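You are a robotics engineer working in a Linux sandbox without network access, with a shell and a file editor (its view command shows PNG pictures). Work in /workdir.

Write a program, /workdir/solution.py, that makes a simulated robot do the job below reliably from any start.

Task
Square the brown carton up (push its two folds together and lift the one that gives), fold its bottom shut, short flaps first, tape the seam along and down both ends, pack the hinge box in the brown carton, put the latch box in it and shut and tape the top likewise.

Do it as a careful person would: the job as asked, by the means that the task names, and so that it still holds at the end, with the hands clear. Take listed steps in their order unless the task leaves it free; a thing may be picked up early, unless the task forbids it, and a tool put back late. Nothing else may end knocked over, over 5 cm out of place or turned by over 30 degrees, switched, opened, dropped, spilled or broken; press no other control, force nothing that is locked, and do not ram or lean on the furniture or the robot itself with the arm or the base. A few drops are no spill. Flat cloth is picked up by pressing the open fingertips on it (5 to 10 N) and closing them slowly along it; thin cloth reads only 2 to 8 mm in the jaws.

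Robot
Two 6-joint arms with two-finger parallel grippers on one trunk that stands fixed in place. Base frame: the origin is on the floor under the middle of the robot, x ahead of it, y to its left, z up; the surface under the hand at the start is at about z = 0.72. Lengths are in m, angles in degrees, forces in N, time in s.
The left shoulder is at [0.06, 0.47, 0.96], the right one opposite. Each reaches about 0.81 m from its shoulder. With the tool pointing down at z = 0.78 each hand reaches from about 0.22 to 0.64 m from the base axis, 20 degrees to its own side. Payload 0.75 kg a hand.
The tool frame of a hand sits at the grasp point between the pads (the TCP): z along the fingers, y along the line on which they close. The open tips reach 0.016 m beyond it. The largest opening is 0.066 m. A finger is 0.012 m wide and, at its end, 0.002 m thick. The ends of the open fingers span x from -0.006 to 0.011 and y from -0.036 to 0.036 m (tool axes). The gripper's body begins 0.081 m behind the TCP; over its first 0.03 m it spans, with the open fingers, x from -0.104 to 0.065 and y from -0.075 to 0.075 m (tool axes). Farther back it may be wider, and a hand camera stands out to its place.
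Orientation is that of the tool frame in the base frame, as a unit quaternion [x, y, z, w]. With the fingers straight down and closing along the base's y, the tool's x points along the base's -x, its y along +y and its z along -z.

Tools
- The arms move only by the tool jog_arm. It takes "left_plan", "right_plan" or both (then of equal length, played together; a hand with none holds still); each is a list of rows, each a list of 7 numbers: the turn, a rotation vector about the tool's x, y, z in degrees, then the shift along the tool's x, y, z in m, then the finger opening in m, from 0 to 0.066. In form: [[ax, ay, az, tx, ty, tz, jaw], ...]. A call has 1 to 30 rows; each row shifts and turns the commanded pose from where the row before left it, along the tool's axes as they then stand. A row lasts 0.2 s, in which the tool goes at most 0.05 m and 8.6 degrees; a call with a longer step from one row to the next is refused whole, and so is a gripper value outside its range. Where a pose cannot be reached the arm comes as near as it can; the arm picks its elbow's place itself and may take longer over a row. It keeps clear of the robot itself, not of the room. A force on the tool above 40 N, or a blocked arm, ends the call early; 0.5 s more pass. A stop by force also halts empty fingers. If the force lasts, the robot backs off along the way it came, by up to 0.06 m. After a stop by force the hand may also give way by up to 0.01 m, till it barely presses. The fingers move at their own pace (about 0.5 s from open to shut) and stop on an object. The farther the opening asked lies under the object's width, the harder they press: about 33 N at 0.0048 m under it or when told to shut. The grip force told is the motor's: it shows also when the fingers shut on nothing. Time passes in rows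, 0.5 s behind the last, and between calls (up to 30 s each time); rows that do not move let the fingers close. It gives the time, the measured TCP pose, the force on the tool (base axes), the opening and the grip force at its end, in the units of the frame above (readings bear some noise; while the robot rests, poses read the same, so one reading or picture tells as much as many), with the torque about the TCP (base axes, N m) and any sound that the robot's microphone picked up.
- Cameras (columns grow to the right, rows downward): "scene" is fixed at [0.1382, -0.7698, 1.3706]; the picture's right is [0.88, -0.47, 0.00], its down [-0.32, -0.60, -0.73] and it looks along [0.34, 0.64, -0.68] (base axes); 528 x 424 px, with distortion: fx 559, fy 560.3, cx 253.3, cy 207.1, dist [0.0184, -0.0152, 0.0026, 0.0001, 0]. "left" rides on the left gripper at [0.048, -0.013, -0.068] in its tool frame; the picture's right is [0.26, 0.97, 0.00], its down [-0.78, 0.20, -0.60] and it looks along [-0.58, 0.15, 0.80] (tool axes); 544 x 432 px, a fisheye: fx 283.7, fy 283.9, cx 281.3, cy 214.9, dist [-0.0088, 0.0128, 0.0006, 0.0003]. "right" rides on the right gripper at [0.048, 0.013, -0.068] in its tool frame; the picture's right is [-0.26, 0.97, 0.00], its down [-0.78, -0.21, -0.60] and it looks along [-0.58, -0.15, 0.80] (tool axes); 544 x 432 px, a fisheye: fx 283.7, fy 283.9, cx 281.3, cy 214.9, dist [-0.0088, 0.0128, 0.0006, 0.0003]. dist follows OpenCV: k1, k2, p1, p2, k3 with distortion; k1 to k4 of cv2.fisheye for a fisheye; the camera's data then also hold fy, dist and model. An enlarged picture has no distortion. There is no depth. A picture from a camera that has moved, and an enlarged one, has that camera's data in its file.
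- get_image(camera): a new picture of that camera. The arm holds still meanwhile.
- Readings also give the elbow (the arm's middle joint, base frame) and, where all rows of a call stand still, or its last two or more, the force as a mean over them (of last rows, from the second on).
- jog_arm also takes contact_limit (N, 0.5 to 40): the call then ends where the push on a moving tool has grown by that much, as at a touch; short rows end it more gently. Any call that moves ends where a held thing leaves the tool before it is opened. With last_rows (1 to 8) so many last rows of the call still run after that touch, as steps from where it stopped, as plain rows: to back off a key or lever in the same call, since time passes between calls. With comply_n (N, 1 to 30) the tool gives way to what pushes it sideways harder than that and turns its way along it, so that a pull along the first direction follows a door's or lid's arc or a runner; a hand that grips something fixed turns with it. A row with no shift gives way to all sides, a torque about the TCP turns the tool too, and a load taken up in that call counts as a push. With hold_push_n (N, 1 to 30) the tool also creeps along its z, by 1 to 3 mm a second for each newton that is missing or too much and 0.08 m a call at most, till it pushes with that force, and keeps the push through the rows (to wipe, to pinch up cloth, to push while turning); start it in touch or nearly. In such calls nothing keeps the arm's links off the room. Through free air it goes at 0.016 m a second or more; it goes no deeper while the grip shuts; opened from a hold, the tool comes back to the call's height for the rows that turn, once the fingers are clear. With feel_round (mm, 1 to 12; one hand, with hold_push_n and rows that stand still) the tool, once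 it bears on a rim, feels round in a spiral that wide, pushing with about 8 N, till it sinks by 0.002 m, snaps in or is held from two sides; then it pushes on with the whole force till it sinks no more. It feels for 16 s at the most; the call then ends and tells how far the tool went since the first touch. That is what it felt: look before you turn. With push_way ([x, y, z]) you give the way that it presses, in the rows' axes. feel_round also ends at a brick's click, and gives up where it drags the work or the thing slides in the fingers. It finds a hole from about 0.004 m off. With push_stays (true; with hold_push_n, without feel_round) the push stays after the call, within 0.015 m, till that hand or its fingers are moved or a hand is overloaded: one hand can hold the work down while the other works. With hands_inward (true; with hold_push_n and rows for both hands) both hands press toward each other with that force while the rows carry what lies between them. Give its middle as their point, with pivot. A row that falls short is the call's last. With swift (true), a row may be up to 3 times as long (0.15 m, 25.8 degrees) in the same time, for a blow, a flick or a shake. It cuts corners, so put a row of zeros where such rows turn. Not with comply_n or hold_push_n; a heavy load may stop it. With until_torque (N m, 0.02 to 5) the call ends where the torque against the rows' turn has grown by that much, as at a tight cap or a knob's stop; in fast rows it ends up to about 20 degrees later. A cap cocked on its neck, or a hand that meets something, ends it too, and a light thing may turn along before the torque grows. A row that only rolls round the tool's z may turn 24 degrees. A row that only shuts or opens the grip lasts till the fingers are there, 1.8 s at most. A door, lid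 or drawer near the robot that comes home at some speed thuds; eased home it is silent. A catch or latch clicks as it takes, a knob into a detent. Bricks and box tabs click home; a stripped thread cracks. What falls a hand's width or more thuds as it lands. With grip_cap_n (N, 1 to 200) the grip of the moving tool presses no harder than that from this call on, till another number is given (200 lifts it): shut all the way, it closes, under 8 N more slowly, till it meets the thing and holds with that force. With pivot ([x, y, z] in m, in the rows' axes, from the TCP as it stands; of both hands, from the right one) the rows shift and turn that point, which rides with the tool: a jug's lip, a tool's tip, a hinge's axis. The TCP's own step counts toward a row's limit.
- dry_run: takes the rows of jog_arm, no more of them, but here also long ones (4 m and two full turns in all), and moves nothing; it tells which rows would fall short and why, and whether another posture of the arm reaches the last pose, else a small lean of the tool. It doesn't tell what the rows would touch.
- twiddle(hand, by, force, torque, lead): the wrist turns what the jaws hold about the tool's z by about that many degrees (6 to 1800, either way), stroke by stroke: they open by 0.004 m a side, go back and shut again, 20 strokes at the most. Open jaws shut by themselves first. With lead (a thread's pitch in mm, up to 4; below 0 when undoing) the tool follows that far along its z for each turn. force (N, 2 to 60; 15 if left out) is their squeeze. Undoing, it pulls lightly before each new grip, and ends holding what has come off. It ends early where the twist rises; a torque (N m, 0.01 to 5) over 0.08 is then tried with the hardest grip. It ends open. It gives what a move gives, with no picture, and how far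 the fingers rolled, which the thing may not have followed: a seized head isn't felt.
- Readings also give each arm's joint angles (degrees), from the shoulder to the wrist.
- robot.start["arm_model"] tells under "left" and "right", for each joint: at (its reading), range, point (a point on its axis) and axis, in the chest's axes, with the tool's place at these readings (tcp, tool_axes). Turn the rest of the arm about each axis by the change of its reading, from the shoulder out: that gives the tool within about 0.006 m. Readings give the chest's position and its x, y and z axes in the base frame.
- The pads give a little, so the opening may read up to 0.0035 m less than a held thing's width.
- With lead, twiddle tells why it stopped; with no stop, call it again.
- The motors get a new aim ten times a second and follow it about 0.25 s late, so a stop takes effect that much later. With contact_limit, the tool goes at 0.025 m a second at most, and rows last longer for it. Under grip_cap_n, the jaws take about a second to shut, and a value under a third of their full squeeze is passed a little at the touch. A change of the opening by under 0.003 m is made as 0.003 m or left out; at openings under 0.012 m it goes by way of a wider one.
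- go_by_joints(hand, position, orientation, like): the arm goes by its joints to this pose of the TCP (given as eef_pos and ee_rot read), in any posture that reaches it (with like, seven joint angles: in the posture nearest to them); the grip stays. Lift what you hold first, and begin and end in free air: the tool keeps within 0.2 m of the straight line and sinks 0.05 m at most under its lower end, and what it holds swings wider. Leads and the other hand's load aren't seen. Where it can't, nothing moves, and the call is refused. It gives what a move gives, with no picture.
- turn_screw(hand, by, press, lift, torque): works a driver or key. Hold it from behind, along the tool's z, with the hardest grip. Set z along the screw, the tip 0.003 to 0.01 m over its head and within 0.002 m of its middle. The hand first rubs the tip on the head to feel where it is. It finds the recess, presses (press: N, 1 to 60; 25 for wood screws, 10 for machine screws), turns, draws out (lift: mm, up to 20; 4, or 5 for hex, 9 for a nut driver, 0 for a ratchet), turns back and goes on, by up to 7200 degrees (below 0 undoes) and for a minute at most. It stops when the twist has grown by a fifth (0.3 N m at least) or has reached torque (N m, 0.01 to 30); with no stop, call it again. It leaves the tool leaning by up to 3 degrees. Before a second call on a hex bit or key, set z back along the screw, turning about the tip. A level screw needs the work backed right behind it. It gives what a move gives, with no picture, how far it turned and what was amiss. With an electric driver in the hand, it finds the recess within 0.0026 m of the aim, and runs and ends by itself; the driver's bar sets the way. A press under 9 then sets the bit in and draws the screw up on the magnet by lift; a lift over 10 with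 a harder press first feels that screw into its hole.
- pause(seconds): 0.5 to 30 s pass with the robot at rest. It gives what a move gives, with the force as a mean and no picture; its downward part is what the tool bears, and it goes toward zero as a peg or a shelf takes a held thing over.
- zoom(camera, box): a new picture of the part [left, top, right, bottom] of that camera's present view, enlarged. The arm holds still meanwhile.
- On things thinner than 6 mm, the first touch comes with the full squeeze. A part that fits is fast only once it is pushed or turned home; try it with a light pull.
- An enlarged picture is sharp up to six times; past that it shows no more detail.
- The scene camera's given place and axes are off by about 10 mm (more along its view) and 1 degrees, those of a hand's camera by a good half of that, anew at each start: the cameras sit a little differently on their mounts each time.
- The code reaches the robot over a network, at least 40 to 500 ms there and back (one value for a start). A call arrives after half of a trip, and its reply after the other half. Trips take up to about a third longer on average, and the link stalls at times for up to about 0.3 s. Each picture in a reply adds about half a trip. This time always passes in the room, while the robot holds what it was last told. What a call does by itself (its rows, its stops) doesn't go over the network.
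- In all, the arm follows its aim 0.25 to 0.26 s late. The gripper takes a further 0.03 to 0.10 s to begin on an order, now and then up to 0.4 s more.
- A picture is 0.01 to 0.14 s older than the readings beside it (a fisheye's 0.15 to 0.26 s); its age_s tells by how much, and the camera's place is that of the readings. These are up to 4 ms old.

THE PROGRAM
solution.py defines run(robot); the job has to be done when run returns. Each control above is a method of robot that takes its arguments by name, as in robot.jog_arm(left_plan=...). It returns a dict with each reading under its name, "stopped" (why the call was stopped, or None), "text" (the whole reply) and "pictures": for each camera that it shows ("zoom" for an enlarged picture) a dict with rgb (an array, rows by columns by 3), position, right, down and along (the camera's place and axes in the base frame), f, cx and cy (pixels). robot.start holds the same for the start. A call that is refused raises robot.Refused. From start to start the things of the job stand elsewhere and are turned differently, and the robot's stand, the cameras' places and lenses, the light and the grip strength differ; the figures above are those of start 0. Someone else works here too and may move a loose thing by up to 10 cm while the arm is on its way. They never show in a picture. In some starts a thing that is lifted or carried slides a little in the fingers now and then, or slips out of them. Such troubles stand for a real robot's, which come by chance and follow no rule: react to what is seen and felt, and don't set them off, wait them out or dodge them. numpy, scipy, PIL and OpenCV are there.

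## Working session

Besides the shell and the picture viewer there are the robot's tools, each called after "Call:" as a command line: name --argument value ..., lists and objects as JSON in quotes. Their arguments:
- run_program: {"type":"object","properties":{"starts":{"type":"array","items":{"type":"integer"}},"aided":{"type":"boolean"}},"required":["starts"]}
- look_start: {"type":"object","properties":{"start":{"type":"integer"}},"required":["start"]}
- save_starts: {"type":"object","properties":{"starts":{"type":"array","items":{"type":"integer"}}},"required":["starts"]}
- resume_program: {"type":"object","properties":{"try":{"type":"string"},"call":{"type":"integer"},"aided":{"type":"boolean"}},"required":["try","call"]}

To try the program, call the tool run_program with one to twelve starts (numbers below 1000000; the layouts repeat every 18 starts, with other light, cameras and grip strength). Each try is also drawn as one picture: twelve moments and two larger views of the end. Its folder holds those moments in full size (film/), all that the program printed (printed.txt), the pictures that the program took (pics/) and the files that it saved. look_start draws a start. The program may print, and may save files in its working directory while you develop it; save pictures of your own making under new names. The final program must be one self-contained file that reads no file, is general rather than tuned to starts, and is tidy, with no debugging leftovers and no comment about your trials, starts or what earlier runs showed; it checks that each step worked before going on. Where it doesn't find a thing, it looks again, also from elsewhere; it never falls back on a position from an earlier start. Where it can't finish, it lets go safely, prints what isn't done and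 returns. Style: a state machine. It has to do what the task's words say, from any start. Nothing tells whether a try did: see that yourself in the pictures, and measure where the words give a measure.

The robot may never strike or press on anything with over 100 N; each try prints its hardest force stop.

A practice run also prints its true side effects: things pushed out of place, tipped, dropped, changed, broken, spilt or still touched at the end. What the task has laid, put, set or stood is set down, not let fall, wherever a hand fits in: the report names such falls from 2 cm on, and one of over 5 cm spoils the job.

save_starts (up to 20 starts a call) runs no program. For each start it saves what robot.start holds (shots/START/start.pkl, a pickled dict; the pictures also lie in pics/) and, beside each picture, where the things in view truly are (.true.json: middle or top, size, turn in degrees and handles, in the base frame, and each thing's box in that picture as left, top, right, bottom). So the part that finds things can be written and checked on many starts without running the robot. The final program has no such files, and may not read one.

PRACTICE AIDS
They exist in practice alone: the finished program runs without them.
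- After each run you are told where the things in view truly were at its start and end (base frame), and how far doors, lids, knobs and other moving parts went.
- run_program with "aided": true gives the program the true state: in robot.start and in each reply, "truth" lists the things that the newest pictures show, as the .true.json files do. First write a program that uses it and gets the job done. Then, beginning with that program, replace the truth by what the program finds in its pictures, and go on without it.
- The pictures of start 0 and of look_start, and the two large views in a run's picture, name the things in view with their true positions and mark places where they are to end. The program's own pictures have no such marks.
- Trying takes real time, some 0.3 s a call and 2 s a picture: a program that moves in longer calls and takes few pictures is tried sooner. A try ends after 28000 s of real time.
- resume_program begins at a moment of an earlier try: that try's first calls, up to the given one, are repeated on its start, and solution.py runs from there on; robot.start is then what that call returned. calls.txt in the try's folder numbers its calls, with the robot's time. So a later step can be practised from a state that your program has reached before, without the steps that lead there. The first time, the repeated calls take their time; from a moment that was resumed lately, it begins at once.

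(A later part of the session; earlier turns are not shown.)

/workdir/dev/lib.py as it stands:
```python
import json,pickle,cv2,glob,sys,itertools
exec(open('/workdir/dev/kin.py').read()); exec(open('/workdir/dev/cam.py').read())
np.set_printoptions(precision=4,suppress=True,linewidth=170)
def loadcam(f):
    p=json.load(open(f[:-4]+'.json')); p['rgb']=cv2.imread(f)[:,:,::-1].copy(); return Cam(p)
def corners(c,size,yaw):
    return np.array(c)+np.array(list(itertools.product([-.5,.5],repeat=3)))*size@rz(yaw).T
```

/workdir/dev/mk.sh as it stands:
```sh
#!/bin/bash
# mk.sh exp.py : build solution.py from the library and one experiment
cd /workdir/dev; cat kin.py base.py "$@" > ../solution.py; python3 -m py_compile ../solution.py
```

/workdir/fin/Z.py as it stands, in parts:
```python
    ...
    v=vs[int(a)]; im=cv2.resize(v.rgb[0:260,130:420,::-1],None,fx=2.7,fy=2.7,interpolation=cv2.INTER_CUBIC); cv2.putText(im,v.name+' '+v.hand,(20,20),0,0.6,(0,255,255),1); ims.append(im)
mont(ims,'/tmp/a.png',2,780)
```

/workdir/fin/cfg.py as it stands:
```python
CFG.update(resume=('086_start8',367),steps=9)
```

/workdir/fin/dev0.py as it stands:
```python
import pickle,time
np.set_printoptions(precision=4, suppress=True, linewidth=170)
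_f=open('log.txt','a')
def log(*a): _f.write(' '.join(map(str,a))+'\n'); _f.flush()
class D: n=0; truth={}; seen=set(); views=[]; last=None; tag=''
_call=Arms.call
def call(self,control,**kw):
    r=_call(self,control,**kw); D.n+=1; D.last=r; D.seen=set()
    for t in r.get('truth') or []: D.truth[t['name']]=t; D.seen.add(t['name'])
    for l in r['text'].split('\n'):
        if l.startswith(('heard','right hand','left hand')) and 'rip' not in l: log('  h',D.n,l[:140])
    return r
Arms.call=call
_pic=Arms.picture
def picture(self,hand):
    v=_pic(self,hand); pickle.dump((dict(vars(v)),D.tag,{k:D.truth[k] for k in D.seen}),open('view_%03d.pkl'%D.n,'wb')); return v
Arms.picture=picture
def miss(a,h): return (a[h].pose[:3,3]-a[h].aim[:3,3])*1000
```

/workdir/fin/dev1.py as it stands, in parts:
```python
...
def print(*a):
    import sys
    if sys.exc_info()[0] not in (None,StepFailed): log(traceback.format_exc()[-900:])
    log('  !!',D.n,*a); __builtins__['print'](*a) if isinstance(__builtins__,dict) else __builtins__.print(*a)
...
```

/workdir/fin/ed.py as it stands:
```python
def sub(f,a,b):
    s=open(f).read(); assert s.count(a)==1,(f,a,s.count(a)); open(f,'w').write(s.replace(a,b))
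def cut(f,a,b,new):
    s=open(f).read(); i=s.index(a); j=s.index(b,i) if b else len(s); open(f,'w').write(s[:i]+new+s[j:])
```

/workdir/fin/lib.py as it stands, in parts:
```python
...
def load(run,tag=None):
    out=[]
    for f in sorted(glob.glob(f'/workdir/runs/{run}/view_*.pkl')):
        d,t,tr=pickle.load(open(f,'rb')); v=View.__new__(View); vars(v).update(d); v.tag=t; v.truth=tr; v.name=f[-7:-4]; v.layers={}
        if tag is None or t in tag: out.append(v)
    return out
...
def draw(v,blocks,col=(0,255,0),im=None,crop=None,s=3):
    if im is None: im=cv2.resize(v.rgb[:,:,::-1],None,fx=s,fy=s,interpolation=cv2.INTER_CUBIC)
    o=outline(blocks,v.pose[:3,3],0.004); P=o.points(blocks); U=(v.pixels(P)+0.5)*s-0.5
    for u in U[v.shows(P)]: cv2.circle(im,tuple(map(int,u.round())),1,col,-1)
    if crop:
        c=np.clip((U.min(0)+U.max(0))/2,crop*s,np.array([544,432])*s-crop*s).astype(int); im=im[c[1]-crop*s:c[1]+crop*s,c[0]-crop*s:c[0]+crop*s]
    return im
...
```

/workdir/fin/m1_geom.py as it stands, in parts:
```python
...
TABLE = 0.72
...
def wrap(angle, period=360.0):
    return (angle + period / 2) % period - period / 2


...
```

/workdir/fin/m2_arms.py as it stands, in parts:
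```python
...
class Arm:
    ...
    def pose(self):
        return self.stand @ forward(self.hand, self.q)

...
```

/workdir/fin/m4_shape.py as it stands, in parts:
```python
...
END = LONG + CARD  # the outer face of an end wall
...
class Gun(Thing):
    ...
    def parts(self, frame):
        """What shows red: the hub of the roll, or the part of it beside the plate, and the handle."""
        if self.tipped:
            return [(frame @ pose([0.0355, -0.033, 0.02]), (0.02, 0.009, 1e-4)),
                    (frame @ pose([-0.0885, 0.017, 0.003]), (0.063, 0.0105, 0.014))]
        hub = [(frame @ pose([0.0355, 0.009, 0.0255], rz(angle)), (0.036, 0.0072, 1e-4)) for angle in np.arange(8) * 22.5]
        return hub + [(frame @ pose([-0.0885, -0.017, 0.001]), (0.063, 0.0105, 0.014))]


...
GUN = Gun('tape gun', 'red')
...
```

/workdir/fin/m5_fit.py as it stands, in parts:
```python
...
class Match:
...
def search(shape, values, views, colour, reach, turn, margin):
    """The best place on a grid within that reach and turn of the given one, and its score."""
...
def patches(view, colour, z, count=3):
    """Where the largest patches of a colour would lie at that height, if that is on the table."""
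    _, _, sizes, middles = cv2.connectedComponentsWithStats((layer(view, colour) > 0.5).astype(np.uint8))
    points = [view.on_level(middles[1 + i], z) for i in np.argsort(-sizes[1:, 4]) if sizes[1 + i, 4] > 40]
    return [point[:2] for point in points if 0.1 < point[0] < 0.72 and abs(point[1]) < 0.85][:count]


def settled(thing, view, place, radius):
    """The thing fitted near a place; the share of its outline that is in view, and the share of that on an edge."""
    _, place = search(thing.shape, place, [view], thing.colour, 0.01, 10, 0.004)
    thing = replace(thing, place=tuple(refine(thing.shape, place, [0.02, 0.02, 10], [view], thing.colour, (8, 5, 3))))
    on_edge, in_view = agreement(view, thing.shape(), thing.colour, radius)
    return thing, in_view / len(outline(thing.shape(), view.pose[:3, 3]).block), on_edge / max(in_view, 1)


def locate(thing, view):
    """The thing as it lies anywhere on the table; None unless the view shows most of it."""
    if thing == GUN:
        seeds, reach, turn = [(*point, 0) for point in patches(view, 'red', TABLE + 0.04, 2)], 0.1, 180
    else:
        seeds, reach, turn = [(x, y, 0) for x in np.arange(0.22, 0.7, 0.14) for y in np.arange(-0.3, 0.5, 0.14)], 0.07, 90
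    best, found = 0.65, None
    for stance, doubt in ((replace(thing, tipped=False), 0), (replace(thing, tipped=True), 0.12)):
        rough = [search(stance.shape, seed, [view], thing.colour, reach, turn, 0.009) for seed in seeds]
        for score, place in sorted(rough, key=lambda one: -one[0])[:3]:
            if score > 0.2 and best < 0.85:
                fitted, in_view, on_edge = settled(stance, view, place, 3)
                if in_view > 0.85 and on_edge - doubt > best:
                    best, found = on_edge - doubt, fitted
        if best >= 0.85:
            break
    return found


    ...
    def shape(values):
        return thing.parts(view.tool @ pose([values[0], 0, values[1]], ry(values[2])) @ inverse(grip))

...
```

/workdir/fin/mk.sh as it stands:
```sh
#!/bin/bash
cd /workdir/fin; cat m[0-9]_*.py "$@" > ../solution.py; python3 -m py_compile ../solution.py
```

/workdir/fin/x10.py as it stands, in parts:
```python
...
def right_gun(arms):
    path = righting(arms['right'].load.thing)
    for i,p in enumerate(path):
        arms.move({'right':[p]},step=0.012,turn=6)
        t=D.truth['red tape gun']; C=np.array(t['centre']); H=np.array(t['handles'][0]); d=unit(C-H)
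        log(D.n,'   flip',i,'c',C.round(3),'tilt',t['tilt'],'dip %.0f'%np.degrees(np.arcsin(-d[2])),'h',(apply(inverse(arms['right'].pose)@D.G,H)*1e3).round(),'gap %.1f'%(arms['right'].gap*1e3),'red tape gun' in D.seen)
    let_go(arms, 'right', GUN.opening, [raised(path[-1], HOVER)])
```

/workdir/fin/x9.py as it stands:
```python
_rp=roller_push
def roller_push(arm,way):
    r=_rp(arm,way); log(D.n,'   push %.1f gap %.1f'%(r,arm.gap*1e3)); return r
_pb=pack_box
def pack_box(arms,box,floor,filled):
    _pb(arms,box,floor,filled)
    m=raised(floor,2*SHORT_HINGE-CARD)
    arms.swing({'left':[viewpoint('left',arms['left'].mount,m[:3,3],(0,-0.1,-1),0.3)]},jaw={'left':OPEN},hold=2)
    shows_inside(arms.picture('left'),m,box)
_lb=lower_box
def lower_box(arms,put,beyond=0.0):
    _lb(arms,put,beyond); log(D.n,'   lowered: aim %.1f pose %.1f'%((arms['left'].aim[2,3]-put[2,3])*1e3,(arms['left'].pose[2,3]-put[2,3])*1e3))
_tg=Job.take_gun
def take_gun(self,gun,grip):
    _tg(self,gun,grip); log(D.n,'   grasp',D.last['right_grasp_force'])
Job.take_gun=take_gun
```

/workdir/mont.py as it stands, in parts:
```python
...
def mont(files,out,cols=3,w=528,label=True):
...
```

View /workdir/runs/087_start8/film.png

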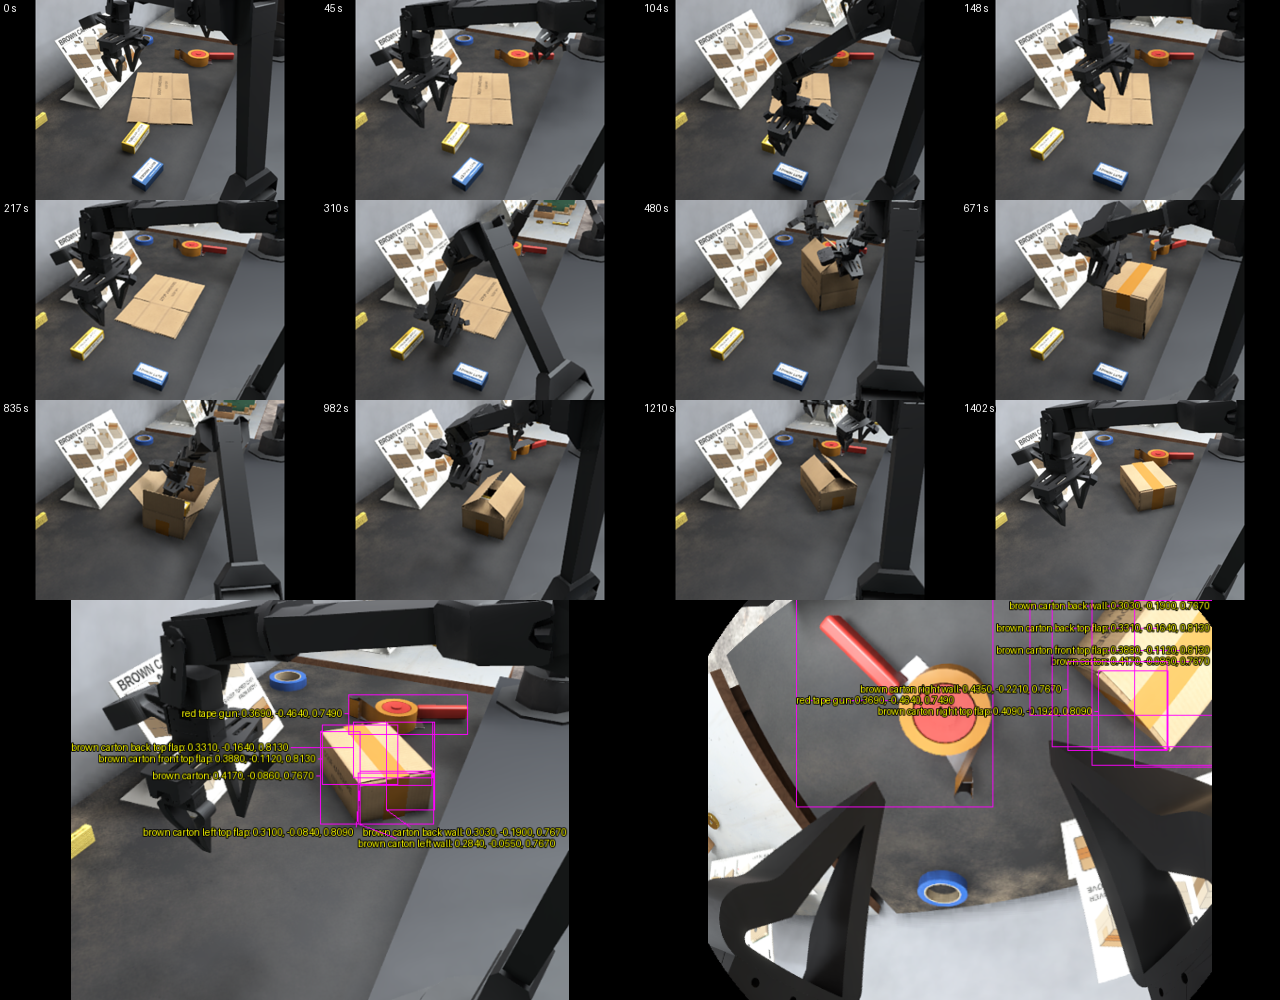

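```bash
cd /workdir/fin; cat > t.py <<'EOF'
from lib import *
ims=[]
for v in load('087_start8'):
    if int(v.name) in (382,384,386,388,391,403,420,422,424,427,459,476,529,542):
        t=v.truth['red tape gun']; p=np.array([t['centre'][0]+0.005,t['centre'][1],t['yaw']]); o=v.name+' %d'%t['tilt']
        for tip in (False,True):
            st=replace(GUN,tipped=tip); seeds=[(*q,0) for q in patches(v,'red',TABLE+0.04,2)]
            r=sorted([search(st.shape,s,[v],'red',0.1,180,0.009) for s in seeds],key=lambda x:-x[0])[0]
            f,iv,oe=settled(st,v,r[1],3); o+=' | %.2f iv %.2f oe %.2f d %.0f %.0f %.0f'%(r[0],iv,oe,*((np.array(f.place)-p)[:2]*1e3),wrap(f.place[2]-p[2]))
            if tip and int(v.name) in (382,384,388,420,424,427): ims.append(draw(v,f.shape(),s=2))
        print(o)
mont(ims,'/tmp/a.png',3,520)
EOF
OMP_NUM_THREADS=1 python3 t.py
```

```text
382 176 | 0.46 iv 1.00 oe 0.45 d -45 0 -1 | 0.76 iv 1.00 oe 0.72 d -1 10 -1
384 176 | 0.47 iv 1.00 oe 0.45 d -45 -1 -1 | 0.76 iv 1.00 oe 0.70 d 1 12 -1
386 176 | 0.37 iv 0.55 oe 0.87 d -93 -166 -179 | 0.59 iv 1.00 oe 0.80 d -2 6 -0
388 176 | 0.43 iv 0.87 oe 0.58 d -35 22 0 | 0.78 iv 1.00 oe 0.78 d -4 5 -1
391 176 | 0.59 iv 0.87 oe 0.51 d -34 23 0 | 0.91 iv 1.00 oe 0.62 d -3 5 -2
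403 176 | 0.39 iv 0.61 oe 0.78 d -157 92 -180 | 0.72 iv 1.00 oe 0.80 d -3 4 1
420 176 | 0.45 iv 0.45 oe 1.00 d -159 122 -179 | 0.77 iv 0.86 oe 0.76 d -4 5 1
422 176 | 0.47 iv 0.50 oe 0.95 d -158 122 -179 | 0.79 iv 1.00 oe 0.78 d -3 4 1
424 176 | 0.60 iv 0.89 oe 0.60 d 15 34 -0 | 0.94 iv 1.00 oe 0.83 d -7 6 -0
427 176 | 0.60 iv 0.84 oe 0.65 d -145 119 179 | 0.95 iv 1.00 oe 0.81 d -9 8 -2
459 0 | 0.98 iv 1.00 oe 1.00 d -4 5 1 | 0.75 iv 1.00 oe 0.78 d -27 -22 0
476 0 | 0.75 iv 1.00 oe 1.00 d -5 6 1 | 0.47 iv 1.00 oe 0.78 d 1 -29 0
529 0 | 0.80 iv 1.00 oe 1.00 d -4 6 1 | 0.46 iv 1.00 oe 0.78 d 0 -28 1
542 0 | 0.73 iv 1.00 oe 1.00 d -6 5 1 | 0.49 iv 1.00 oe 0.78 d 9 -26 0
```

View /tmp/a.png

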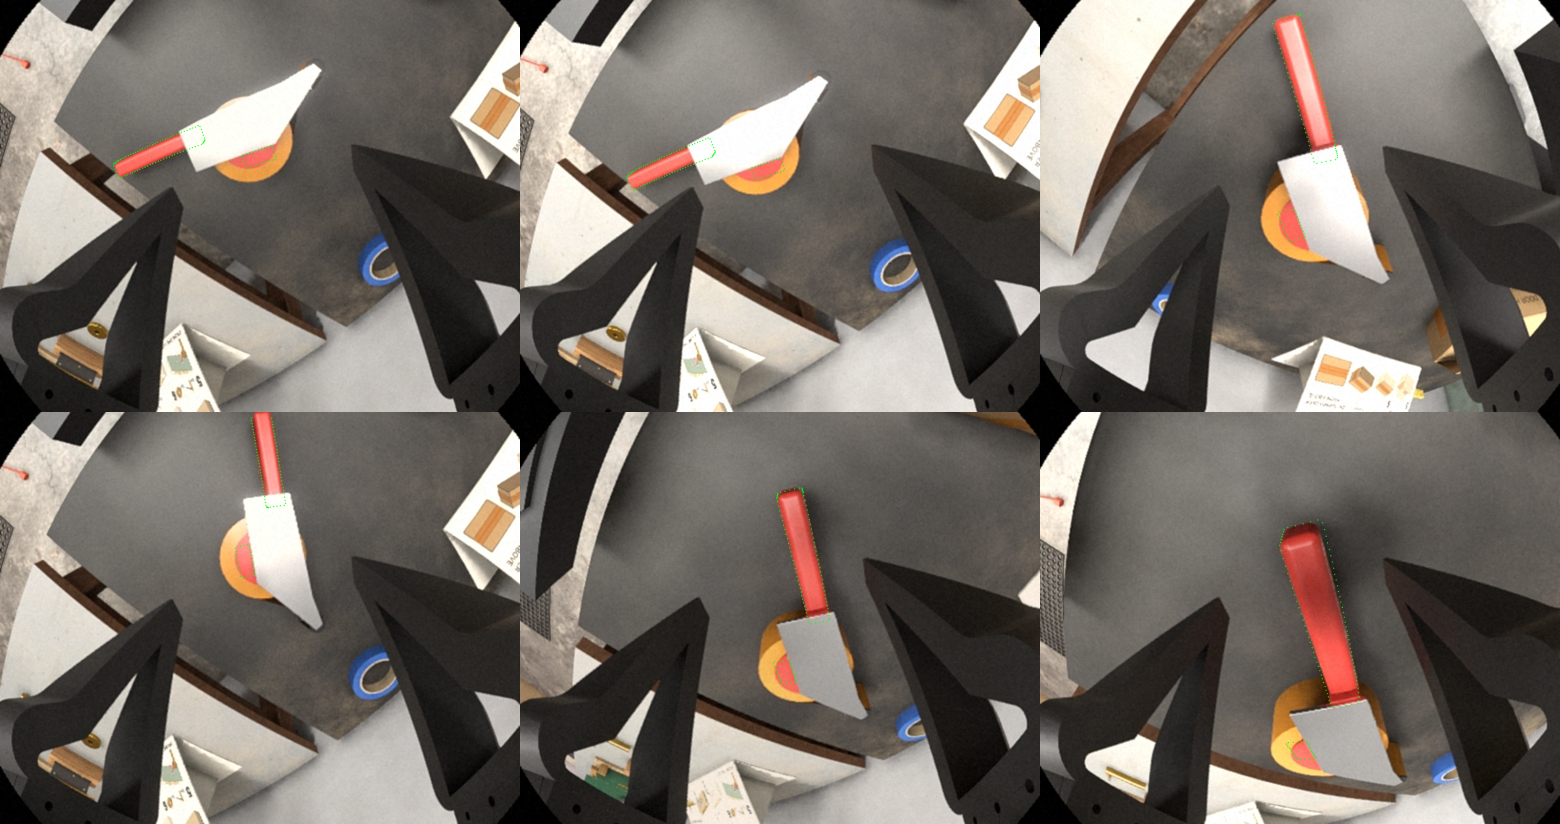

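```bash
cd /workdir/fin; python3 - <<'EOF'
from ed import *
sub('m4_shape.py',"(frame @ pose([-0.0885, 0.017, 0.003]), (0.063, 0.0105, 0.014))]","(frame @ pose([-0.0975, 0.017, 0.003]), (0.054, 0.0105, 0.014))]")
sub('m5_fit.py',"(replace(thing, tipped=True), 0.12)","(replace(thing, tipped=True), 0.08)")
EOF
OMP_NUM_THREADS=1 python3 t.py | cut -d'|' -f1,3; echo "CFG.update()" > cfg.py; ./mk.sh dev0.py dev1.py x9.py
```

```text
382 176 | 0.87 iv 1.00 oe 0.81 d -6 1 -1
384 176 | 0.84 iv 1.00 oe 0.78 d -7 -1 -1
386 176 | 0.69 iv 1.00 oe 0.95 d -2 6 -0
388 176 | 0.72 iv 1.00 oe 0.90 d -1 10 -1
391 176 | 0.92 iv 1.00 oe 0.71 d 2 12 -2
403 176 | 0.82 iv 1.00 oe 0.95 d -3 5 1
420 176 | 0.93 iv 0.88 oe 0.94 d -4 4 1
422 176 | 0.95 iv 1.00 oe 0.95 d -3 4 1
424 176 | 0.98 iv 1.00 oe 0.86 d 0 1 -1
427 176 | 0.97 iv 1.00 oe 0.78 d 3 -2 -2
459 0 | 0.68 iv 1.00 oe 0.60 d -24 -23 1
476 0 | 0.44 iv 1.00 oe 0.71 d 19 -28 -1
529 0 | 0.49 iv 1.00 oe 0.71 d 19 -27 -0
542 0 | 0.42 iv 1.00 oe 0.71 d 26 -20 -1
```

```bash
cd /workdir/fin; sed -i 's/(replace(thing, tipped=True), 0.08)/(replace(thing, tipped=True), 0.1)/' m5_fit.py; ./mk.sh dev0.py dev1.py x9.py; cat > S.sh <<'EOF'
#!/bin/bash
# S.sh RUN : short summary of each start
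cd /workdir/runs; for d in $1_start*; do echo "== $d $(tail -1 $d/calls.txt | cut -c1-30) | tints $(grep tints $d/log.txt | tr -d 'tins' | tr -s ' \n' ' ')"
grep -E "  !!|heard: (thud|crack)|None|FAILED|  now|Trace|Error" $d/log.txt | grep -v -E "now (hinge|latch) box.* 0.7[47][0-9]?\] ->" | tr -s ' ' | cut -c1-150 | head -${2:-12}
grep "^\[" $d/log.txt | awk '{print $2}' | uniq -c | awk '$1>2{printf "%s:%s ",$2,$1}END{print ""}'; done
EOF
chmod +x S.sh
```

```text
(no output)
```

Call:
run_program --starts '[27,12,13,14,15,16,17]' --aided true

```text
start 27: the simulator could not run this start; take another

start 12: the program ran to its end; ended at 1411 s after 537 calls; force stops 0; side effects: none; picture: runs/088_start12/film.png
truly, at the start (base frame, m): brown carton middle [0.458, -0.233, 0.722], turned -72.0 degrees; hinge box middle [0.377, 0.107, 0.734], turned -113.0 degrees; brown carton inside top [0.42, -0.245, 0.798], turned -72.0 degrees; latch box middle [0.337, -0.033, 0.737], turned -12.0 degrees; brown carton back bottom flap middle [0.424, -0.401, 0.731], turned to 0.0 degrees (shut 90.0, open 0.0); brown carton front bottom flap middle [0.378, -0.259, 0.722], turned to 0.0 degrees (shut 90.0, open 0.0); brown carton left bottom flap middle [0.371, -0.224, 0.728], turned to 0.0 degrees (shut 90.0, open 0.0); brown carton right bottom flap middle [0.438, -0.434, 0.724], turned to -0.0 degrees (shut 90.0, open 0.0); brown carton back wall middle [0.504, -0.376, 0.731], turned to 178.0 degrees (shut 90.0, open 0.0); brown carton left wall middle [0.447, -0.2, 0.728], turned to 2.0 degrees (shut 90.0, open 0.0); brown carton right wall middle [0.515, -0.409, 0.724], turned to 2.0 degrees (shut 90.0, open 0.0); brown carton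 left top flap middle [0.523, -0.175, 0.728], turned to 0.0 degrees (shut 90.0, open 0.0); brown carton back top flap middle [0.584, -0.35, 0.731], turned to 0.0 degrees (shut 90.0, open 0.0); brown carton front top flap middle [0.538, -0.207, 0.722], turned to 0.0 degrees (shut 90.0, open 0.0); brown carton right top flap middle [0.591, -0.385, 0.724], turned to -0.0 degrees (shut 90.0, open 0.0); red tape gun middle [0.453, -0.624, 0.749], turned 22.0 degrees
truly, at the end (base frame, m): brown carton middle [0.415, -0.08, 0.767], turned -47.0 degrees; brown carton right top flap middle [0.41, -0.187, 0.809], turned to 90.0 degrees (shut 90.0, open 0.0); brown carton right wall middle [0.436, -0.214, 0.767], turned to 89.9 degrees (shut 90.0, open 0.0); brown carton back top flap middle [0.331, -0.16, 0.813], turned to 90.1 degrees (shut 90.0, open 0.0); brown carton back wall middle [0.304, -0.186, 0.767], turned to 90.1 degrees (shut 90.0, open 0.0); red tape gun middle [0.45, -0.622, 0.749], turned 23.0 degrees; brown carton front top flap middle [0.387, -0.107, 0.813], turned to 90.3 degrees (shut 90.0, open 0.0); brown carton left top flap middle [0.309, -0.08, 0.809], turned to 90.0 degrees (shut 90.0, open 0.0); brown carton left wall middle [0.282, -0.052, 0.767], turned to 89.9 degrees (shut 90.0, open 0.0)
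truly, parts that move: brown carton back bottom flap turns from 90 (shut) to 0 (open) degrees: 0 at the start, -48.9 to 90.8 on the way, 90 at the end; brown carton front bottom flap turns from 90 (shut) to 0 (open) degrees: 0 at the start, -41.7 to 90.8 on the way, 90 at the end; brown carton left bottom flap turns from 90 (shut) to 0 (open) degrees: 0 at the start, 0 to 144.4 on the way, 89.7 at the end; brown carton right bottom flap turns from 90 (shut) to 0 (open) degrees: -0 at the start, -0 to 144 on the way, 89.7 at the end; brown carton back wall turns from 90 (shut) to 0 (open) degrees: 178 at the start, 45 to 178 on the way, 90.1 at the end; brown carton left wall turns from 90 (shut) to 0 (open) degrees: 2 at the start, 2 to 135 on the way, 89.9 at the end; brown carton right wall turns from 90 (shut) to 0 (open) degrees: 2 at the start, 2 to 135 on the way, 89.9 at the end; brown carton left top flap turns from 90 (shut) to 0 (open) degrees: 0 at the start, 0 to 144.3 on the way, 90 at the end
While packing the boxes: the latch box is not where it was.
While packing the boxes: the latch box is not where it was.
While packing the boxes: the latch box is not where it was.
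While packing the boxes: the latch box is not where it was.

start 13: the simulator could not run this start; take another

start 14: the program ran to its end; ended at 1268 s after 481 calls; force stops 0; side effects: none; picture: runs/088_start14/film.png
truly, at the start (base frame, m): brown carton middle [0.387, -0.128, 0.722], turned -86.0 degrees; hinge box middle [0.328, 0.206, 0.734], turned 45.0 degrees; brown carton inside top [0.348, -0.131, 0.798], turned -86.0 degrees; latch box middle [0.457, 0.115, 0.737], turned 118.0 degrees; brown carton back wall middle [0.397, -0.278, 0.731], turned to 178.0 degrees (shut 90.0, open 0.0); brown carton back top flap middle [0.481, -0.272, 0.731], turned to 0.0 degrees (shut 90.0, open 0.0); brown carton back bottom flap middle [0.313, -0.283, 0.731], turned to 0.0 degrees (shut 90.0, open 0.0); brown carton front top flap middle [0.471, -0.123, 0.722], turned to 0.0 degrees (shut 90.0, open 0.0); brown carton left wall middle [0.385, -0.093, 0.728], turned to 2.0 degrees (shut 90.0, open 0.0); brown carton left top flap middle [0.465, -0.088, 0.728], turned to 0.0 degrees (shut 90.0, open 0.0); brown carton front bottom flap middle [0.304, -0.134, 0.722], turned to 0.0 degrees (shut 90.0, open 0.0); brown carton left bottom flap middle [0.305, -0.098, 0.728], turned to 0.0 degrees (shut 90.0, open 0.0); red tape gun middle [0.502, -0.526, 0.749], turned 20.0 degrees; leaflet middle [0.786, -0.133, 0.853], turned -93.0 degrees
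truly, at the end (base frame, m): brown carton middle [0.418, -0.081, 0.767], turned -47.0 degrees; brown carton right top flap middle [0.412, -0.188, 0.809], turned to 90.0 degrees (shut 90.0, open 0.0); brown carton right wall middle [0.438, -0.215, 0.767], turned to 89.8 degrees (shut 90.0, open 0.0); brown carton back top flap middle [0.334, -0.16, 0.813], turned to 90.1 degrees (shut 90.0, open 0.0); red tape gun middle [0.501, -0.527, 0.749], turned 20.0 degrees; brown carton back wall middle [0.306, -0.186, 0.767], turned to 90.2 degrees (shut 90.0, open 0.0); brown carton front top flap middle [0.39, -0.107, 0.813], turned to 90.3 degrees (shut 90.0, open 0.0); brown carton left top flap middle [0.312, -0.08, 0.809], turned to 90.0 degrees (shut 90.0, open 0.0); brown carton left wall middle [0.286, -0.052, 0.767], turned to 89.8 degrees (shut 90.0, open 0.0)
truly, parts that move: brown carton back wall turns from 90 (shut) to 0 (open) degrees: 178 at the start, 45 to 178 on the way, 90.2 at the end; brown carton back top flap turns from 90 (shut) to 0 (open) degrees: 0 at the start, -76.5 to 90.9 on the way, 90.1 at the end; brown carton back bottom flap turns from 90 (shut) to 0 (open) degrees: 0 at the start, -50.7 to 90.8 on the way, 90 at the end; brown carton front top flap turns from 90 (shut) to 0 (open) degrees: 0 at the start, -78.2 to 90.9 on the way, 90.3 at the end; brown carton left wall turns from 90 (shut) to 0 (open) degrees: 2 at the start, 2 to 135 on the way, 89.8 at the end; brown carton left top flap turns from 90 (shut) to 0 (open) degrees: 0 at the start, 0 to 144 on the way, 90 at the end; brown carton front bottom flap turns from 90 (shut) to 0 (open) degrees: 0 at the start, -39.8 to 90.8 on the way, 90 at the end; brown carton left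 bottom flap turns from 90 (shut) to 0 (open) degrees: 0 at the start, 0 to 144.2 on the way, 89.7 at the end
While packing the boxes: the hinge box is not where it was.

start 15: the program ran to its end; ended at 1171 s after 455 calls; force stops 0; side effects: none; picture: runs/088_start15/film.png
truly, at the start (base frame, m): brown carton middle [0.487, -0.049, 0.722], turned -96.0 degrees; hinge box middle [0.288, 0.204, 0.734], turned -111.0 degrees; brown carton inside top [0.448, -0.045, 0.798], turned -96.0 degrees; latch box middle [0.478, 0.154, 0.737], turned 143.0 degrees; brown carton back bottom flap middle [0.388, -0.189, 0.731], turned to 0.0 degrees (shut 90.0, open 0.0); brown carton front bottom flap middle [0.404, -0.04, 0.722], turned to 0.0 degrees (shut 90.0, open 0.0); brown carton left bottom flap middle [0.411, -0.006, 0.728], turned to 0.0 degrees (shut 90.0, open 0.0); brown carton back wall middle [0.471, -0.198, 0.731], turned to 178.0 degrees (shut 90.0, open 0.0); brown carton left wall middle [0.491, -0.014, 0.728], turned to 2.0 degrees (shut 90.0, open 0.0); brown carton back top flap middle [0.555, -0.207, 0.731], turned to 0.0 degrees (shut 90.0, open 0.0); brown carton front top flap middle [0.57, -0.058, 0.722], turned to 0.0 degrees (shut 90.0, open 0.0); brown carton left top flap middle [0.57, -0.022, 0.728], turned to 0.0 degrees (shut 90.0, open 0.0)
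truly, at the end (base frame, m): brown carton middle [0.414, -0.085, 0.767], turned -47.0 degrees; red tape gun middle [0.434, -0.495, 0.749], turned 25.0 degrees; brown carton right top flap middle [0.409, -0.191, 0.809], turned to 90.0 degrees (shut 90.0, open 0.0); brown carton right wall middle [0.435, -0.219, 0.767], turned to 89.9 degrees (shut 90.0, open 0.0); brown carton back top flap middle [0.33, -0.164, 0.813], turned to 90.1 degrees (shut 90.0, open 0.0); brown carton back wall middle [0.302, -0.19, 0.767], turned to 90.1 degrees (shut 90.0, open 0.0); brown carton front top flap middle [0.387, -0.111, 0.813], turned to 90.3 degrees (shut 90.0, open 0.0); brown carton back bottom flap middle [0.33, -0.164, 0.722], turned to 90.0 degrees (shut 90.0, open 0.0); brown carton left top flap middle [0.308, -0.084, 0.809], turned to 90.0 degrees (shut 90.0, open 0.0); brown carton left wall middle [0.282, -0.056, 0.767], turned to 89.9 degrees (shut 90.0, open 0.0)
truly, parts that move: brown carton back bottom flap turns from 90 (shut) to 0 (open) degrees: 0 at the start, -51.7 to 90.7 on the way, 90 at the end; brown carton front bottom flap turns from 90 (shut) to 0 (open) degrees: 0 at the start, -44.4 to 90.6 on the way, 90 at the end; brown carton left bottom flap turns from 90 (shut) to 0 (open) degrees: 0 at the start, 0 to 144.3 on the way, 89.7 at the end; brown carton back wall turns from 90 (shut) to 0 (open) degrees: 178 at the start, 45 to 178 on the way, 90.1 at the end; brown carton left wall turns from 90 (shut) to 0 (open) degrees: 2 at the start, 2 to 135 on the way, 89.9 at the end; brown carton back top flap turns from 90 (shut) to 0 (open) degrees: 0 at the start, -74.3 to 91 on the way, 90.1 at the end; brown carton front top flap turns from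 90 (shut) to 0 (open) degrees: 0 at the start, -76.5 to 91 on the way, 90.3 at the end; brown carton left top flap turns from 90 (shut) to 0 (open) degrees: 0 at the start, 0 to 144.7 on the way, 90 at the end

start 16: the program ran to its end; ended at 1132 s after 446 calls; force stops 0; side effects: none; picture: runs/088_start16/film.png
truly, at the start (base frame, m): brown carton middle [0.446, -0.069, 0.722], turned -94.0 degrees; hinge box middle [0.354, 0.2, 0.734], turned 77.0 degrees; brown carton inside top [0.406, -0.067, 0.798], turned -94.0 degrees; latch box middle [0.262, 0.235, 0.737], turned 85.0 degrees; brown carton front bottom flap middle [0.362, -0.064, 0.722], turned to 0.0 degrees (shut 90.0, open 0.0); brown carton left bottom flap middle [0.368, -0.029, 0.728], turned to 0.0 degrees (shut 90.0, open 0.0); brown carton back bottom flap middle [0.352, -0.213, 0.731], turned to 0.0 degrees (shut 90.0, open 0.0); brown carton left wall middle [0.448, -0.034, 0.728], turned to 2.0 degrees (shut 90.0, open 0.0); brown carton back wall middle [0.436, -0.219, 0.731], turned to 178.0 degrees (shut 90.0, open 0.0); brown carton right bottom flap middle [0.354, -0.249, 0.724], turned to -0.0 degrees (shut 90.0, open 0.0); brown carton right wall middle [0.433, -0.254, 0.724], turned to 2.0 degrees (shut 90.0, open 0.0); brown carton left top flap middle [0.528, -0.04, 0.728], turned to 0.0 degrees (shut 90.0, open 0.0); brown carton front top flap middle [0.529, -0.075, 0.722], turned to 0.0 degrees (shut 90.0, open 0.0); brown carton back top flap middle [0.519, -0.225, 0.731], turned to 0.0 degrees (shut 90.0, open 0.0); brown carton right top flap middle [0.513, -0.259, 0.724], turned to -0.0 degrees (shut 90.0, open 0.0); leaflet middle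 [0.749, -0.16, 0.853], turned -90.0 degrees
truly, at the end (base frame, m): brown carton middle [0.416, -0.08, 0.767], turned -46.0 degrees; red tape gun middle [0.404, -0.508, 0.749], turned 10.0 degrees; brown carton right top flap middle [0.411, -0.186, 0.809], turned to 90.0 degrees (shut 90.0, open 0.0); brown carton right wall middle [0.437, -0.214, 0.767], turned to 89.8 degrees (shut 90.0, open 0.0); brown carton back top flap middle [0.332, -0.159, 0.813], turned to 90.1 degrees (shut 90.0, open 0.0); brown carton back wall middle [0.304, -0.186, 0.767], turned to 90.2 degrees (shut 90.0, open 0.0); brown carton front top flap middle [0.388, -0.106, 0.813], turned to 90.3 degrees (shut 90.0, open 0.0); brown carton left top flap middle [0.309, -0.079, 0.809], turned to 90.0 degrees (shut 90.0, open 0.0); brown carton left wall middle [0.283, -0.052, 0.767], turned to 89.8 degrees (shut 90.0, open 0.0)
truly, parts that move: brown carton front bottom flap turns from 90 (shut) to 0 (open) degrees: 0 at the start, -41.3 to 90.8 on the way, 90 at the end; brown carton left bottom flap turns from 90 (shut) to 0 (open) degrees: 0 at the start, 0 to 144.3 on the way, 89.7 at the end; brown carton back bottom flap turns from 90 (shut) to 0 (open) degrees: 0 at the start, -49.3 to 90.8 on the way, 90 at the end; brown carton left wall turns from 90 (shut) to 0 (open) degrees: 2 at the start, 2 to 135 on the way, 89.8 at the end; brown carton back wall turns from 90 (shut) to 0 (open) degrees: 178 at the start, 45 to 178 on the way, 90.2 at the end; brown carton right bottom flap turns from 90 (shut) to 0 (open) degrees: -0 at the start, -0 to 143.9 on the way, 89.7 at the end; brown carton right wall turns from 90 (shut) to 0 (open) degrees: 2 at the start, 2 to 135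 on the way, 89.8 at the end; brown carton left top flap turns from 90 (shut) to 0 (open) degrees: 0 at the start, 0 to 144.3 on the way, 90 at the end

start 17: the program did not end by itself; ended at 419 s after 206 calls; force stops 0; side effects: none; picture: runs/088_start17/film.png
truly, at the start (base frame, m): brown carton middle [0.391, 0.005, 0.722], turned -112.0 degrees; hinge box middle [0.452, 0.212, 0.734], turned 82.0 degrees; brown carton inside top [0.354, 0.02, 0.798], turned -112.0 degrees; latch box middle [0.561, 0.331, 0.737], turned -9.0 degrees; brown carton back wall middle [0.335, -0.134, 0.731], turned to 178.0 degrees (shut 90.0, open 0.0); brown carton left wall middle [0.404, 0.038, 0.728], turned to 2.0 degrees (shut 90.0, open 0.0); brown carton front bottom flap middle [0.313, 0.036, 0.722], turned to 0.0 degrees (shut 90.0, open 0.0); brown carton back bottom flap middle [0.257, -0.103, 0.731], turned to 0.0 degrees (shut 90.0, open 0.0); brown carton left bottom flap middle [0.33, 0.068, 0.728], turned to 0.0 degrees (shut 90.0, open 0.0); brown carton front top flap middle [0.468, -0.026, 0.722], turned to 0.0 degrees (shut 90.0, open 0.0); brown carton back top flap middle [0.412, -0.165, 0.731], turned to 0.0 degrees (shut 90.0, open 0.0); brown carton right wall middle [0.321, -0.167, 0.724], turned to 2.0 degrees (shut 90.0, open 0.0); brown carton left top flap middle [0.478, 0.008, 0.728], turned to 0.0 degrees (shut 90.0, open 0.0); brown carton right bottom flap middle [0.247, -0.137, 0.724], turned to -0.0 degrees (shut 90.0, open 0.0); brown carton right top flap middle [0.396, -0.196, 0.724], turned to -0.0 degrees (shut 90.0, open 0.0); leaflet middle [0.713, -0.085, 0.853], turned -83.0 degrees
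truly, at the end (base frame, m): brown carton middle [0.264, 0.029, 0.841], turned -89.0 degrees; hinge box middle [0.528, 0.302, 0.734], turned 90.0 degrees; brown carton inside top [0.341, 0.03, 0.881], turned -89.0 degrees; latch box middle [0.289, 0.327, 0.737], turned 0.0 degrees; brown carton right wall middle [0.343, -0.082, 0.841], turned to 89.9 degrees (shut 90.0, open 0.0); brown carton left wall middle [0.34, 0.142, 0.841], turned to 89.9 degrees (shut 90.0, open 0.0); brown carton right bottom flap middle [0.342, -0.044, 0.885], turned to 87.2 degrees (shut 90.0, open 0.0); brown carton left bottom flap middle [0.34, 0.104, 0.885], turned to 87.2 degrees (shut 90.0, open 0.0); brown carton right top flap middle [0.342, -0.082, 0.762], turned to 0.1 degrees (shut 90.0, open 0.0); brown carton left top flap middle [0.34, 0.142, 0.762], turned to 0.0 degrees (shut 90.0, open 0.0); brown carton back bottom flap middle [0.388, 0.031, 0.91], turned to 52.4 degrees (shut 90.0, open 0.0); brown carton front bottom flap middle [0.295, 0.029, 0.91], turned to 52.4 degrees (shut 90.0, open 0.0); brown carton back wall middle [0.418, 0.031, 0.841], turned to 90.1 degrees (shut 90.0, open 0.0); brown carton back top flap middle [0.418, 0.031, 0.758], turned to 0.7 degrees (shut 90.0, open 0.0); brown carton front top flap middle [0.264, 0.029, 0.758], turned to 0.0 degrees (shut 90.0, open 0.0); leaflet middle [0.713, -0.085, 0.853], turned -83.0 degrees
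truly, parts that move: brown carton back wall turns from 90 (shut) to 0 (open) degrees: 178 at the start, 45 to 178 on the way, 90.1 at the end; brown carton left wall turns from 90 (shut) to 0 (open) degrees: 2 at the start, 2 to 135 on the way, 89.9 at the end; brown carton front bottom flap turns from 90 (shut) to 0 (open) degrees: 0 at the start, -44.4 to 90.8 on the way, 52.4 at the end; brown carton back bottom flap turns from 90 (shut) to 0 (open) degrees: 0 at the start, -48.5 to 90.8 on the way, 52.4 at the end; brown carton left bottom flap turns from 90 (shut) to 0 (open) degrees: 0 at the start, 0 to 144.1 on the way, 87.2 at the end; brown carton front top flap turns from 90 (shut) to 0 (open) degrees: 0 at the start, -2.9 to 1.6 on the way, 0 at the end; brown carton back top flap turns from 90 (shut) to 0 (open) degrees: 0 at the start, -0.8 to 3.6 on the way, 0.7 at the end; brown carton right wall turns from 90 (shut) to 0 (open) degrees: 2 at the start, 2 to 135 on the way, 89.9 at the end
```

```bash
cd /workdir/fin; ./S.sh 088; ls -d ../runs/088*; tail -3 ../runs/088_start17/log.txt; tail -2 ../runs/088_start17/moves.txt | cut -c1-100; tail -3 ../runs/088_start17/calls.txt; free -m; cat /sys/fs/cgroup/memory.max /sys/fs/cgroup/memory.peak /sys/fs/cgroup/memory.events 2>/dev/null; df -h /workdir /tmp | cat; du -sh ../runs
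```

```text
== 088_start12 537 1410.3 s jog_arm | tints  [0.44 0.52 0.58] [0.42 0.57 0.59] 
28 locate latch box None true [ 0.335 -0.035 -12.424] z 0.737 tilt 0
51 locate latch box None true [ 0.335 -0.035 -12.424] z 0.737 tilt 0
100 locate tape gun None true [ 0.447 -0.627 21.576] z 0.749 tilt 0
102 locate tape gun None true [ 0.447 -0.627 21.576] z 0.749 tilt 0
104 locate tape gun None true [ 0.447 -0.627 21.576] z 0.749 tilt 0
344 again FAILED 1.00 0.46 [0.3 0.33 0.11] true [0.302 0.332 0.653] z 0.737 tilt 0
 !! 344 While packing the boxes: the latch box is not where it was.
362 again FAILED 1.00 0.48 [ 0.3 0.33 -0.024] true [0.302 0.332 0.653] z 0.737 tilt 0
 !! 362 While packing the boxes: the latch box is not where it was.
380 again FAILED 1.00 0.46 [ 0.3 0.33 -0.025] true [0.302 0.332 0.653] z 0.737 tilt 0
 !! 380 While packing the boxes: the latch box is not where it was.
398 again FAILED 1.00 0.46 [ 0.3 0.33 -0.02] true [0.302 0.332 0.653] z 0.737 tilt 0
PARK_BOXES/bottom:3 FETCH_FLAT/bottom:3 PACK/top:7 
== 088_start13  | tints  [0.45 0.61 0.55] 
32 now hinge box [0.296 0.113 0.734] -> [0.303 0.212 0.734] yaw -63.0 tilt 0
33 again FAILED 1.00 0.00 [ 0.295 0.114 -67.715] true [ 0.3 0.213 -63.022] z 0.734 tilt 0
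 !! 33 While making room: the hinge box is not where it was.
PARK_BOXES/bottom:4 FETCH_FLAT/bottom:3 
== 088_start14 481 1267.9 s jog_arm | tints  [0.45 0.49 0.55] [0.46 0.54 0.58] 
295 now hinge box [0.306 0.329 0.734] -> [0.346 0.363 0.734] yaw 0.0 tilt 0
296 now hinge box [0.346 0.363 0.734] -> [0.356 0.371 0.734] yaw 0.0 tilt 0
297 again FAILED 0.86 0.13 [ 0.299 0.331 -0.124] true [0.35 0.374 0.03 ] z 0.734 tilt 0
 !! 297 While packing the boxes: the hinge box is not where it was.
PARK_BOXES/bottom:3 PACK/top:5 
== 088_start15 455 1171.3 s jog_arm | tints  [0.48 0.54 0.53] [0.45 0.54 0.61] 
PARK_BOXES/bottom:3 FETCH_FLAT/bottom:3 PACK/top:3 
== 088_start16 446 1132.4 s jog_arm | tints  [0.43 0.53 0.52] [0.46 0.52 0.59] 
PARK_BOXES/bottom:3 PACK/top:3 
== 088_start17 206 419.1 s jog_arm | tints 
28 locate latch box None true [ 0.568 0.327 -9.262] z 0.737 tilt 0
30 locate latch box None true [ 0.568 0.327 -9.262] z 0.737 tilt 0
32 locate latch box None true [ 0.568 0.327 -9.262] z 0.737 tilt 0
34 locate latch box None true [ 0.568 0.327 -9.262] z 0.737 tilt 0
94 locate tape gun None true [ 0.423 -0.435 -3.262] z 0.749 tilt 0
96 locate tape gun None true [ 0.423 -0.435 -3.262] z 0.749 tilt 0
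PARK_BOXES/bottom:3 
== 088_start27  | tints  [0.43 0.56 0.51] 
28 locate latch box None true [ 0.523 0.063 -109.211] z 0.737 tilt 0
38 now latch box [0.526 0.061 0.737] -> [0.524 0.063 0.782] yaw -106.0 tilt 0
39 now latch box [0.524 0.063 0.782] -> [0.542 0.297 0.786] yaw -98.0 tilt 1
40 now latch box [0.542 0.297 0.786] -> [0.541 0.299 0.753] yaw -98.0 tilt 0
88 locate tape gun None true [ 0.418 -0.629 6.789] z 0.749 tilt 0
90 locate tape gun None true [ 0.418 -0.629 6.789] z 0.749 tilt 0
92 locate tape gun None true [ 0.418 -0.629 6.789] z 0.749 tilt 0
PARK_BOXES/bottom:3 
../runs/088_start12
../runs/088_start13
../runs/088_start14
../runs/088_start15
../runs/088_start16
../runs/088_start17
../runs/088_start27
[201] FOLD_LONGS/bottom t=406.8
204   carton x 0.3471 y 0.0300 h 89.7 z 0.121 sh 90.0 S 86 86 L 51 52 q 0.98 err 0.7 0.5 h -0.5 sh -0 F -1 -1 -1 -0
[204] TAPE/bottom t=
202 look:1590 l tip [0.3426 0.195  1.0674] miss [0.3 0.6 0.3] F [11. -6.  2.] gap 0.0659 | r tip [ 0
205 clamp:1289 l tip [0.3472 0.1804 1.012 ] miss [-0.6 -0.1  0.5] F [10. -5.  3.] gap 0.0000 | r tip
204 411.3 s get_image
205 413.6 s jog_arm
206 419.1 s jog_arm
               total        used        free      shared  buff/cache   available
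Mem:            3984         331        2860          13        1027        3653
Swap:              0           0           0
Filesystem      Size  Used Avail Use% Mounted on
/dev/vda        252G   20G   62G  25% /
/dev/vda        252G   20G   62G  25% /
19G	../runstail: cannot open '088_start13/calls.txt' for reading: No such file or directory
tail: cannot open '088_start27/calls.txt' for reading: No such file or directory
```

```bash
cd /workdir/fin; dmesg 2>/dev/null | grep -i -E "oom|killed" | tail -6; ls -la ../runs/088_start{12,13,17,27}/states.pkl; for s in 13 27; do tail -2 ../runs/088_start$s/log.txt | cut -c1-120; ls -la --time-style=full-iso ../runs/088_start$s/log.txt; done;  ls -la --time-style=full-iso ../runs/088_start17/log.txt ../runs/088_start12/log.txt; grep -n "class Calibration" -A68 m5*.py
```

```text
-rw-r--r-- 1 agent agent 640090286 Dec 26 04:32 ../runs/088_start12/states.pkl
-rw-r--r-- 1 agent agent 367444731 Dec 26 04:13 ../runs/088_start13/states.pkl
-rw-r--r-- 1 agent agent 259562826 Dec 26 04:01 ../runs/088_start17/states.pkl
-rw-r--r-- 1 agent agent 334681713 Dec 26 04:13 ../runs/088_start27/states.pkl
[308] SPREAD/top t=
[314] SPREAD/top t=658.9
-rw-r--r-- 1 agent agent 4515 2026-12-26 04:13:46.547210934 +0000 ../runs/088_start13/log.txt
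287   carton x 0.3434 y 0.0300 h 89.9 z 0.047 sh 90.4 S -1 2 L 1 2 q 0.98 err 0.3 -0.2 h 0.1 sh 0 F -1 2 1 1
[287] SPREAD/top t=
-rw-r--r-- 1 agent agent 4231 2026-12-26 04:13:37.779210614 +0000 ../runs/088_start27/log.txt
-rw-r--r-- 1 agent agent 9369 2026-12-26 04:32:48.927252688 +0000 ../runs/088_start12/log.txt
-rw-r--r-- 1 agent agent 3057 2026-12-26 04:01:43.839184520 +0000 ../runs/088_start17/log.txt
289:class Calibration:
290-    """Each arm's joint offsets and the small errors of its stand and its camera, found from views of the flat carton."""
291-
292-    # For each hand: six offsets, the camera's shift and turn, the stand's shift and tilt. Last: how far light bleeds.
293-    SPREAD = [2, 2, 2, 3, 3, 3, 0.004, 0.004, 0.004, 0.5, 0.5, 0.5, 0.002, 0.002, 0.003, 0.4, 0.4] * 2 + [0.5]
294-
295-    def __init__(self, mounts):
296-        self.mounts = dict(mounts)
297-        self.values = np.zeros(len(self.SPREAD))
298-        self.rounds = []
299-
300-    def errors(self, hand, values):
301-        """The joint offsets, the stand's true pose and the camera's true mount."""
302-        own = values[:34].reshape(2, 17)[list(SIDE).index(hand)]
303-        stand = pose(shoulder(hand) + own[12:15], turned([*own[15:], 0])) @ pose(-shoulder(hand))
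304-        return own[:6], stand, self.mounts[hand] @ pose(own[6:9], turned(own[9:12]))
305-
306-    def correct(self, views, values):
307-        errors = {hand: self.errors(hand, values) for hand in SIDE}
308-        for view in views:
309-            offset, stand, view.mount = errors[view.hand]
310-            view.tool = stand @ forward(view.hand, view.reading + offset)
311-
312-    def improve(self, rounds, values, tolerance):
313-        def misses(trial):
314-            result = []
315-            for (views, matches), place in zip(rounds, trial[35:].reshape(-1, 3)):
316-                self.correct(views, trial)
317-                blocks = flat_faces(place)
318-                result += [found.misses(view, blocks) + trial[34] for view, found in zip(views, matches)]
319-            return np.concatenate(result)
320-
321-        expected = np.concatenate([np.zeros(35), values[35:]])
322-        values = solve(misses, values, expected, np.array(self.SPREAD + [0.1, 0.1, 30] * len(rounds)), tolerance)
323-        self.correct(rounds[-1][0], values)
324-        return values
325-
326-    def add(self, views):
327-        """Takes in views of the flat carton lying in one place, and returns that place."""
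328-        rough = [rough_flat(view) for view in views]
329-        places = [place for score, place in rough if score > 0.35]
330-        if len(places) < len(views) / 2:
331-            raise StepFailed('the flat carton is not in view')
332-        place = min(places, key=lambda one: sum(math.dist(one[:2], other[:2]) + abs(wrap(one[2] - other[2], 180)) / 300
333-                                                for other in places))
334-        guesses = [[*own[:2], place[2] + wrap(own[2] - place[2], 180)] if score > 0.35 else place for score, own in rough]
335-        matches = [match(view, flat_faces(guess), 'bright', 10) for view, guess in zip(views, guesses)]
336-        values = np.concatenate([self.values, place])
337-        for tolerance in (10, 4):
338-            values = self.improve([*self.rounds, (views, matches)], values, tolerance)
339-        for radius in (14, 8, 4, 3, 2):
340-            if radius == 3 and slot_darkness(views, values[-3:] + [0, 0, 180]) > slot_darkness(views, values[-3:]):
341-                values[-1] += 180
342-            matches = [match(view, flat_faces(values[-3:]), 'bright', radius) for view in views]
343-            values = self.improve([*self.rounds, (views, matches)], values, max(0.6, radius / 4))
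344-        counts = np.array([agreement(view, flat_faces(values[-3:]), 'bright') for view in views])
345-        if (counts[:, 0] < 0.5 * counts[:, 1]).any():
346-            raise StepFailed('the views of the flat carton do not agree')
347-        self.values = values
348-        self.rounds.append((views, matches))
349-        return np.array([*values[-3:-1], wrap(values[-1])])
350-
351-
```

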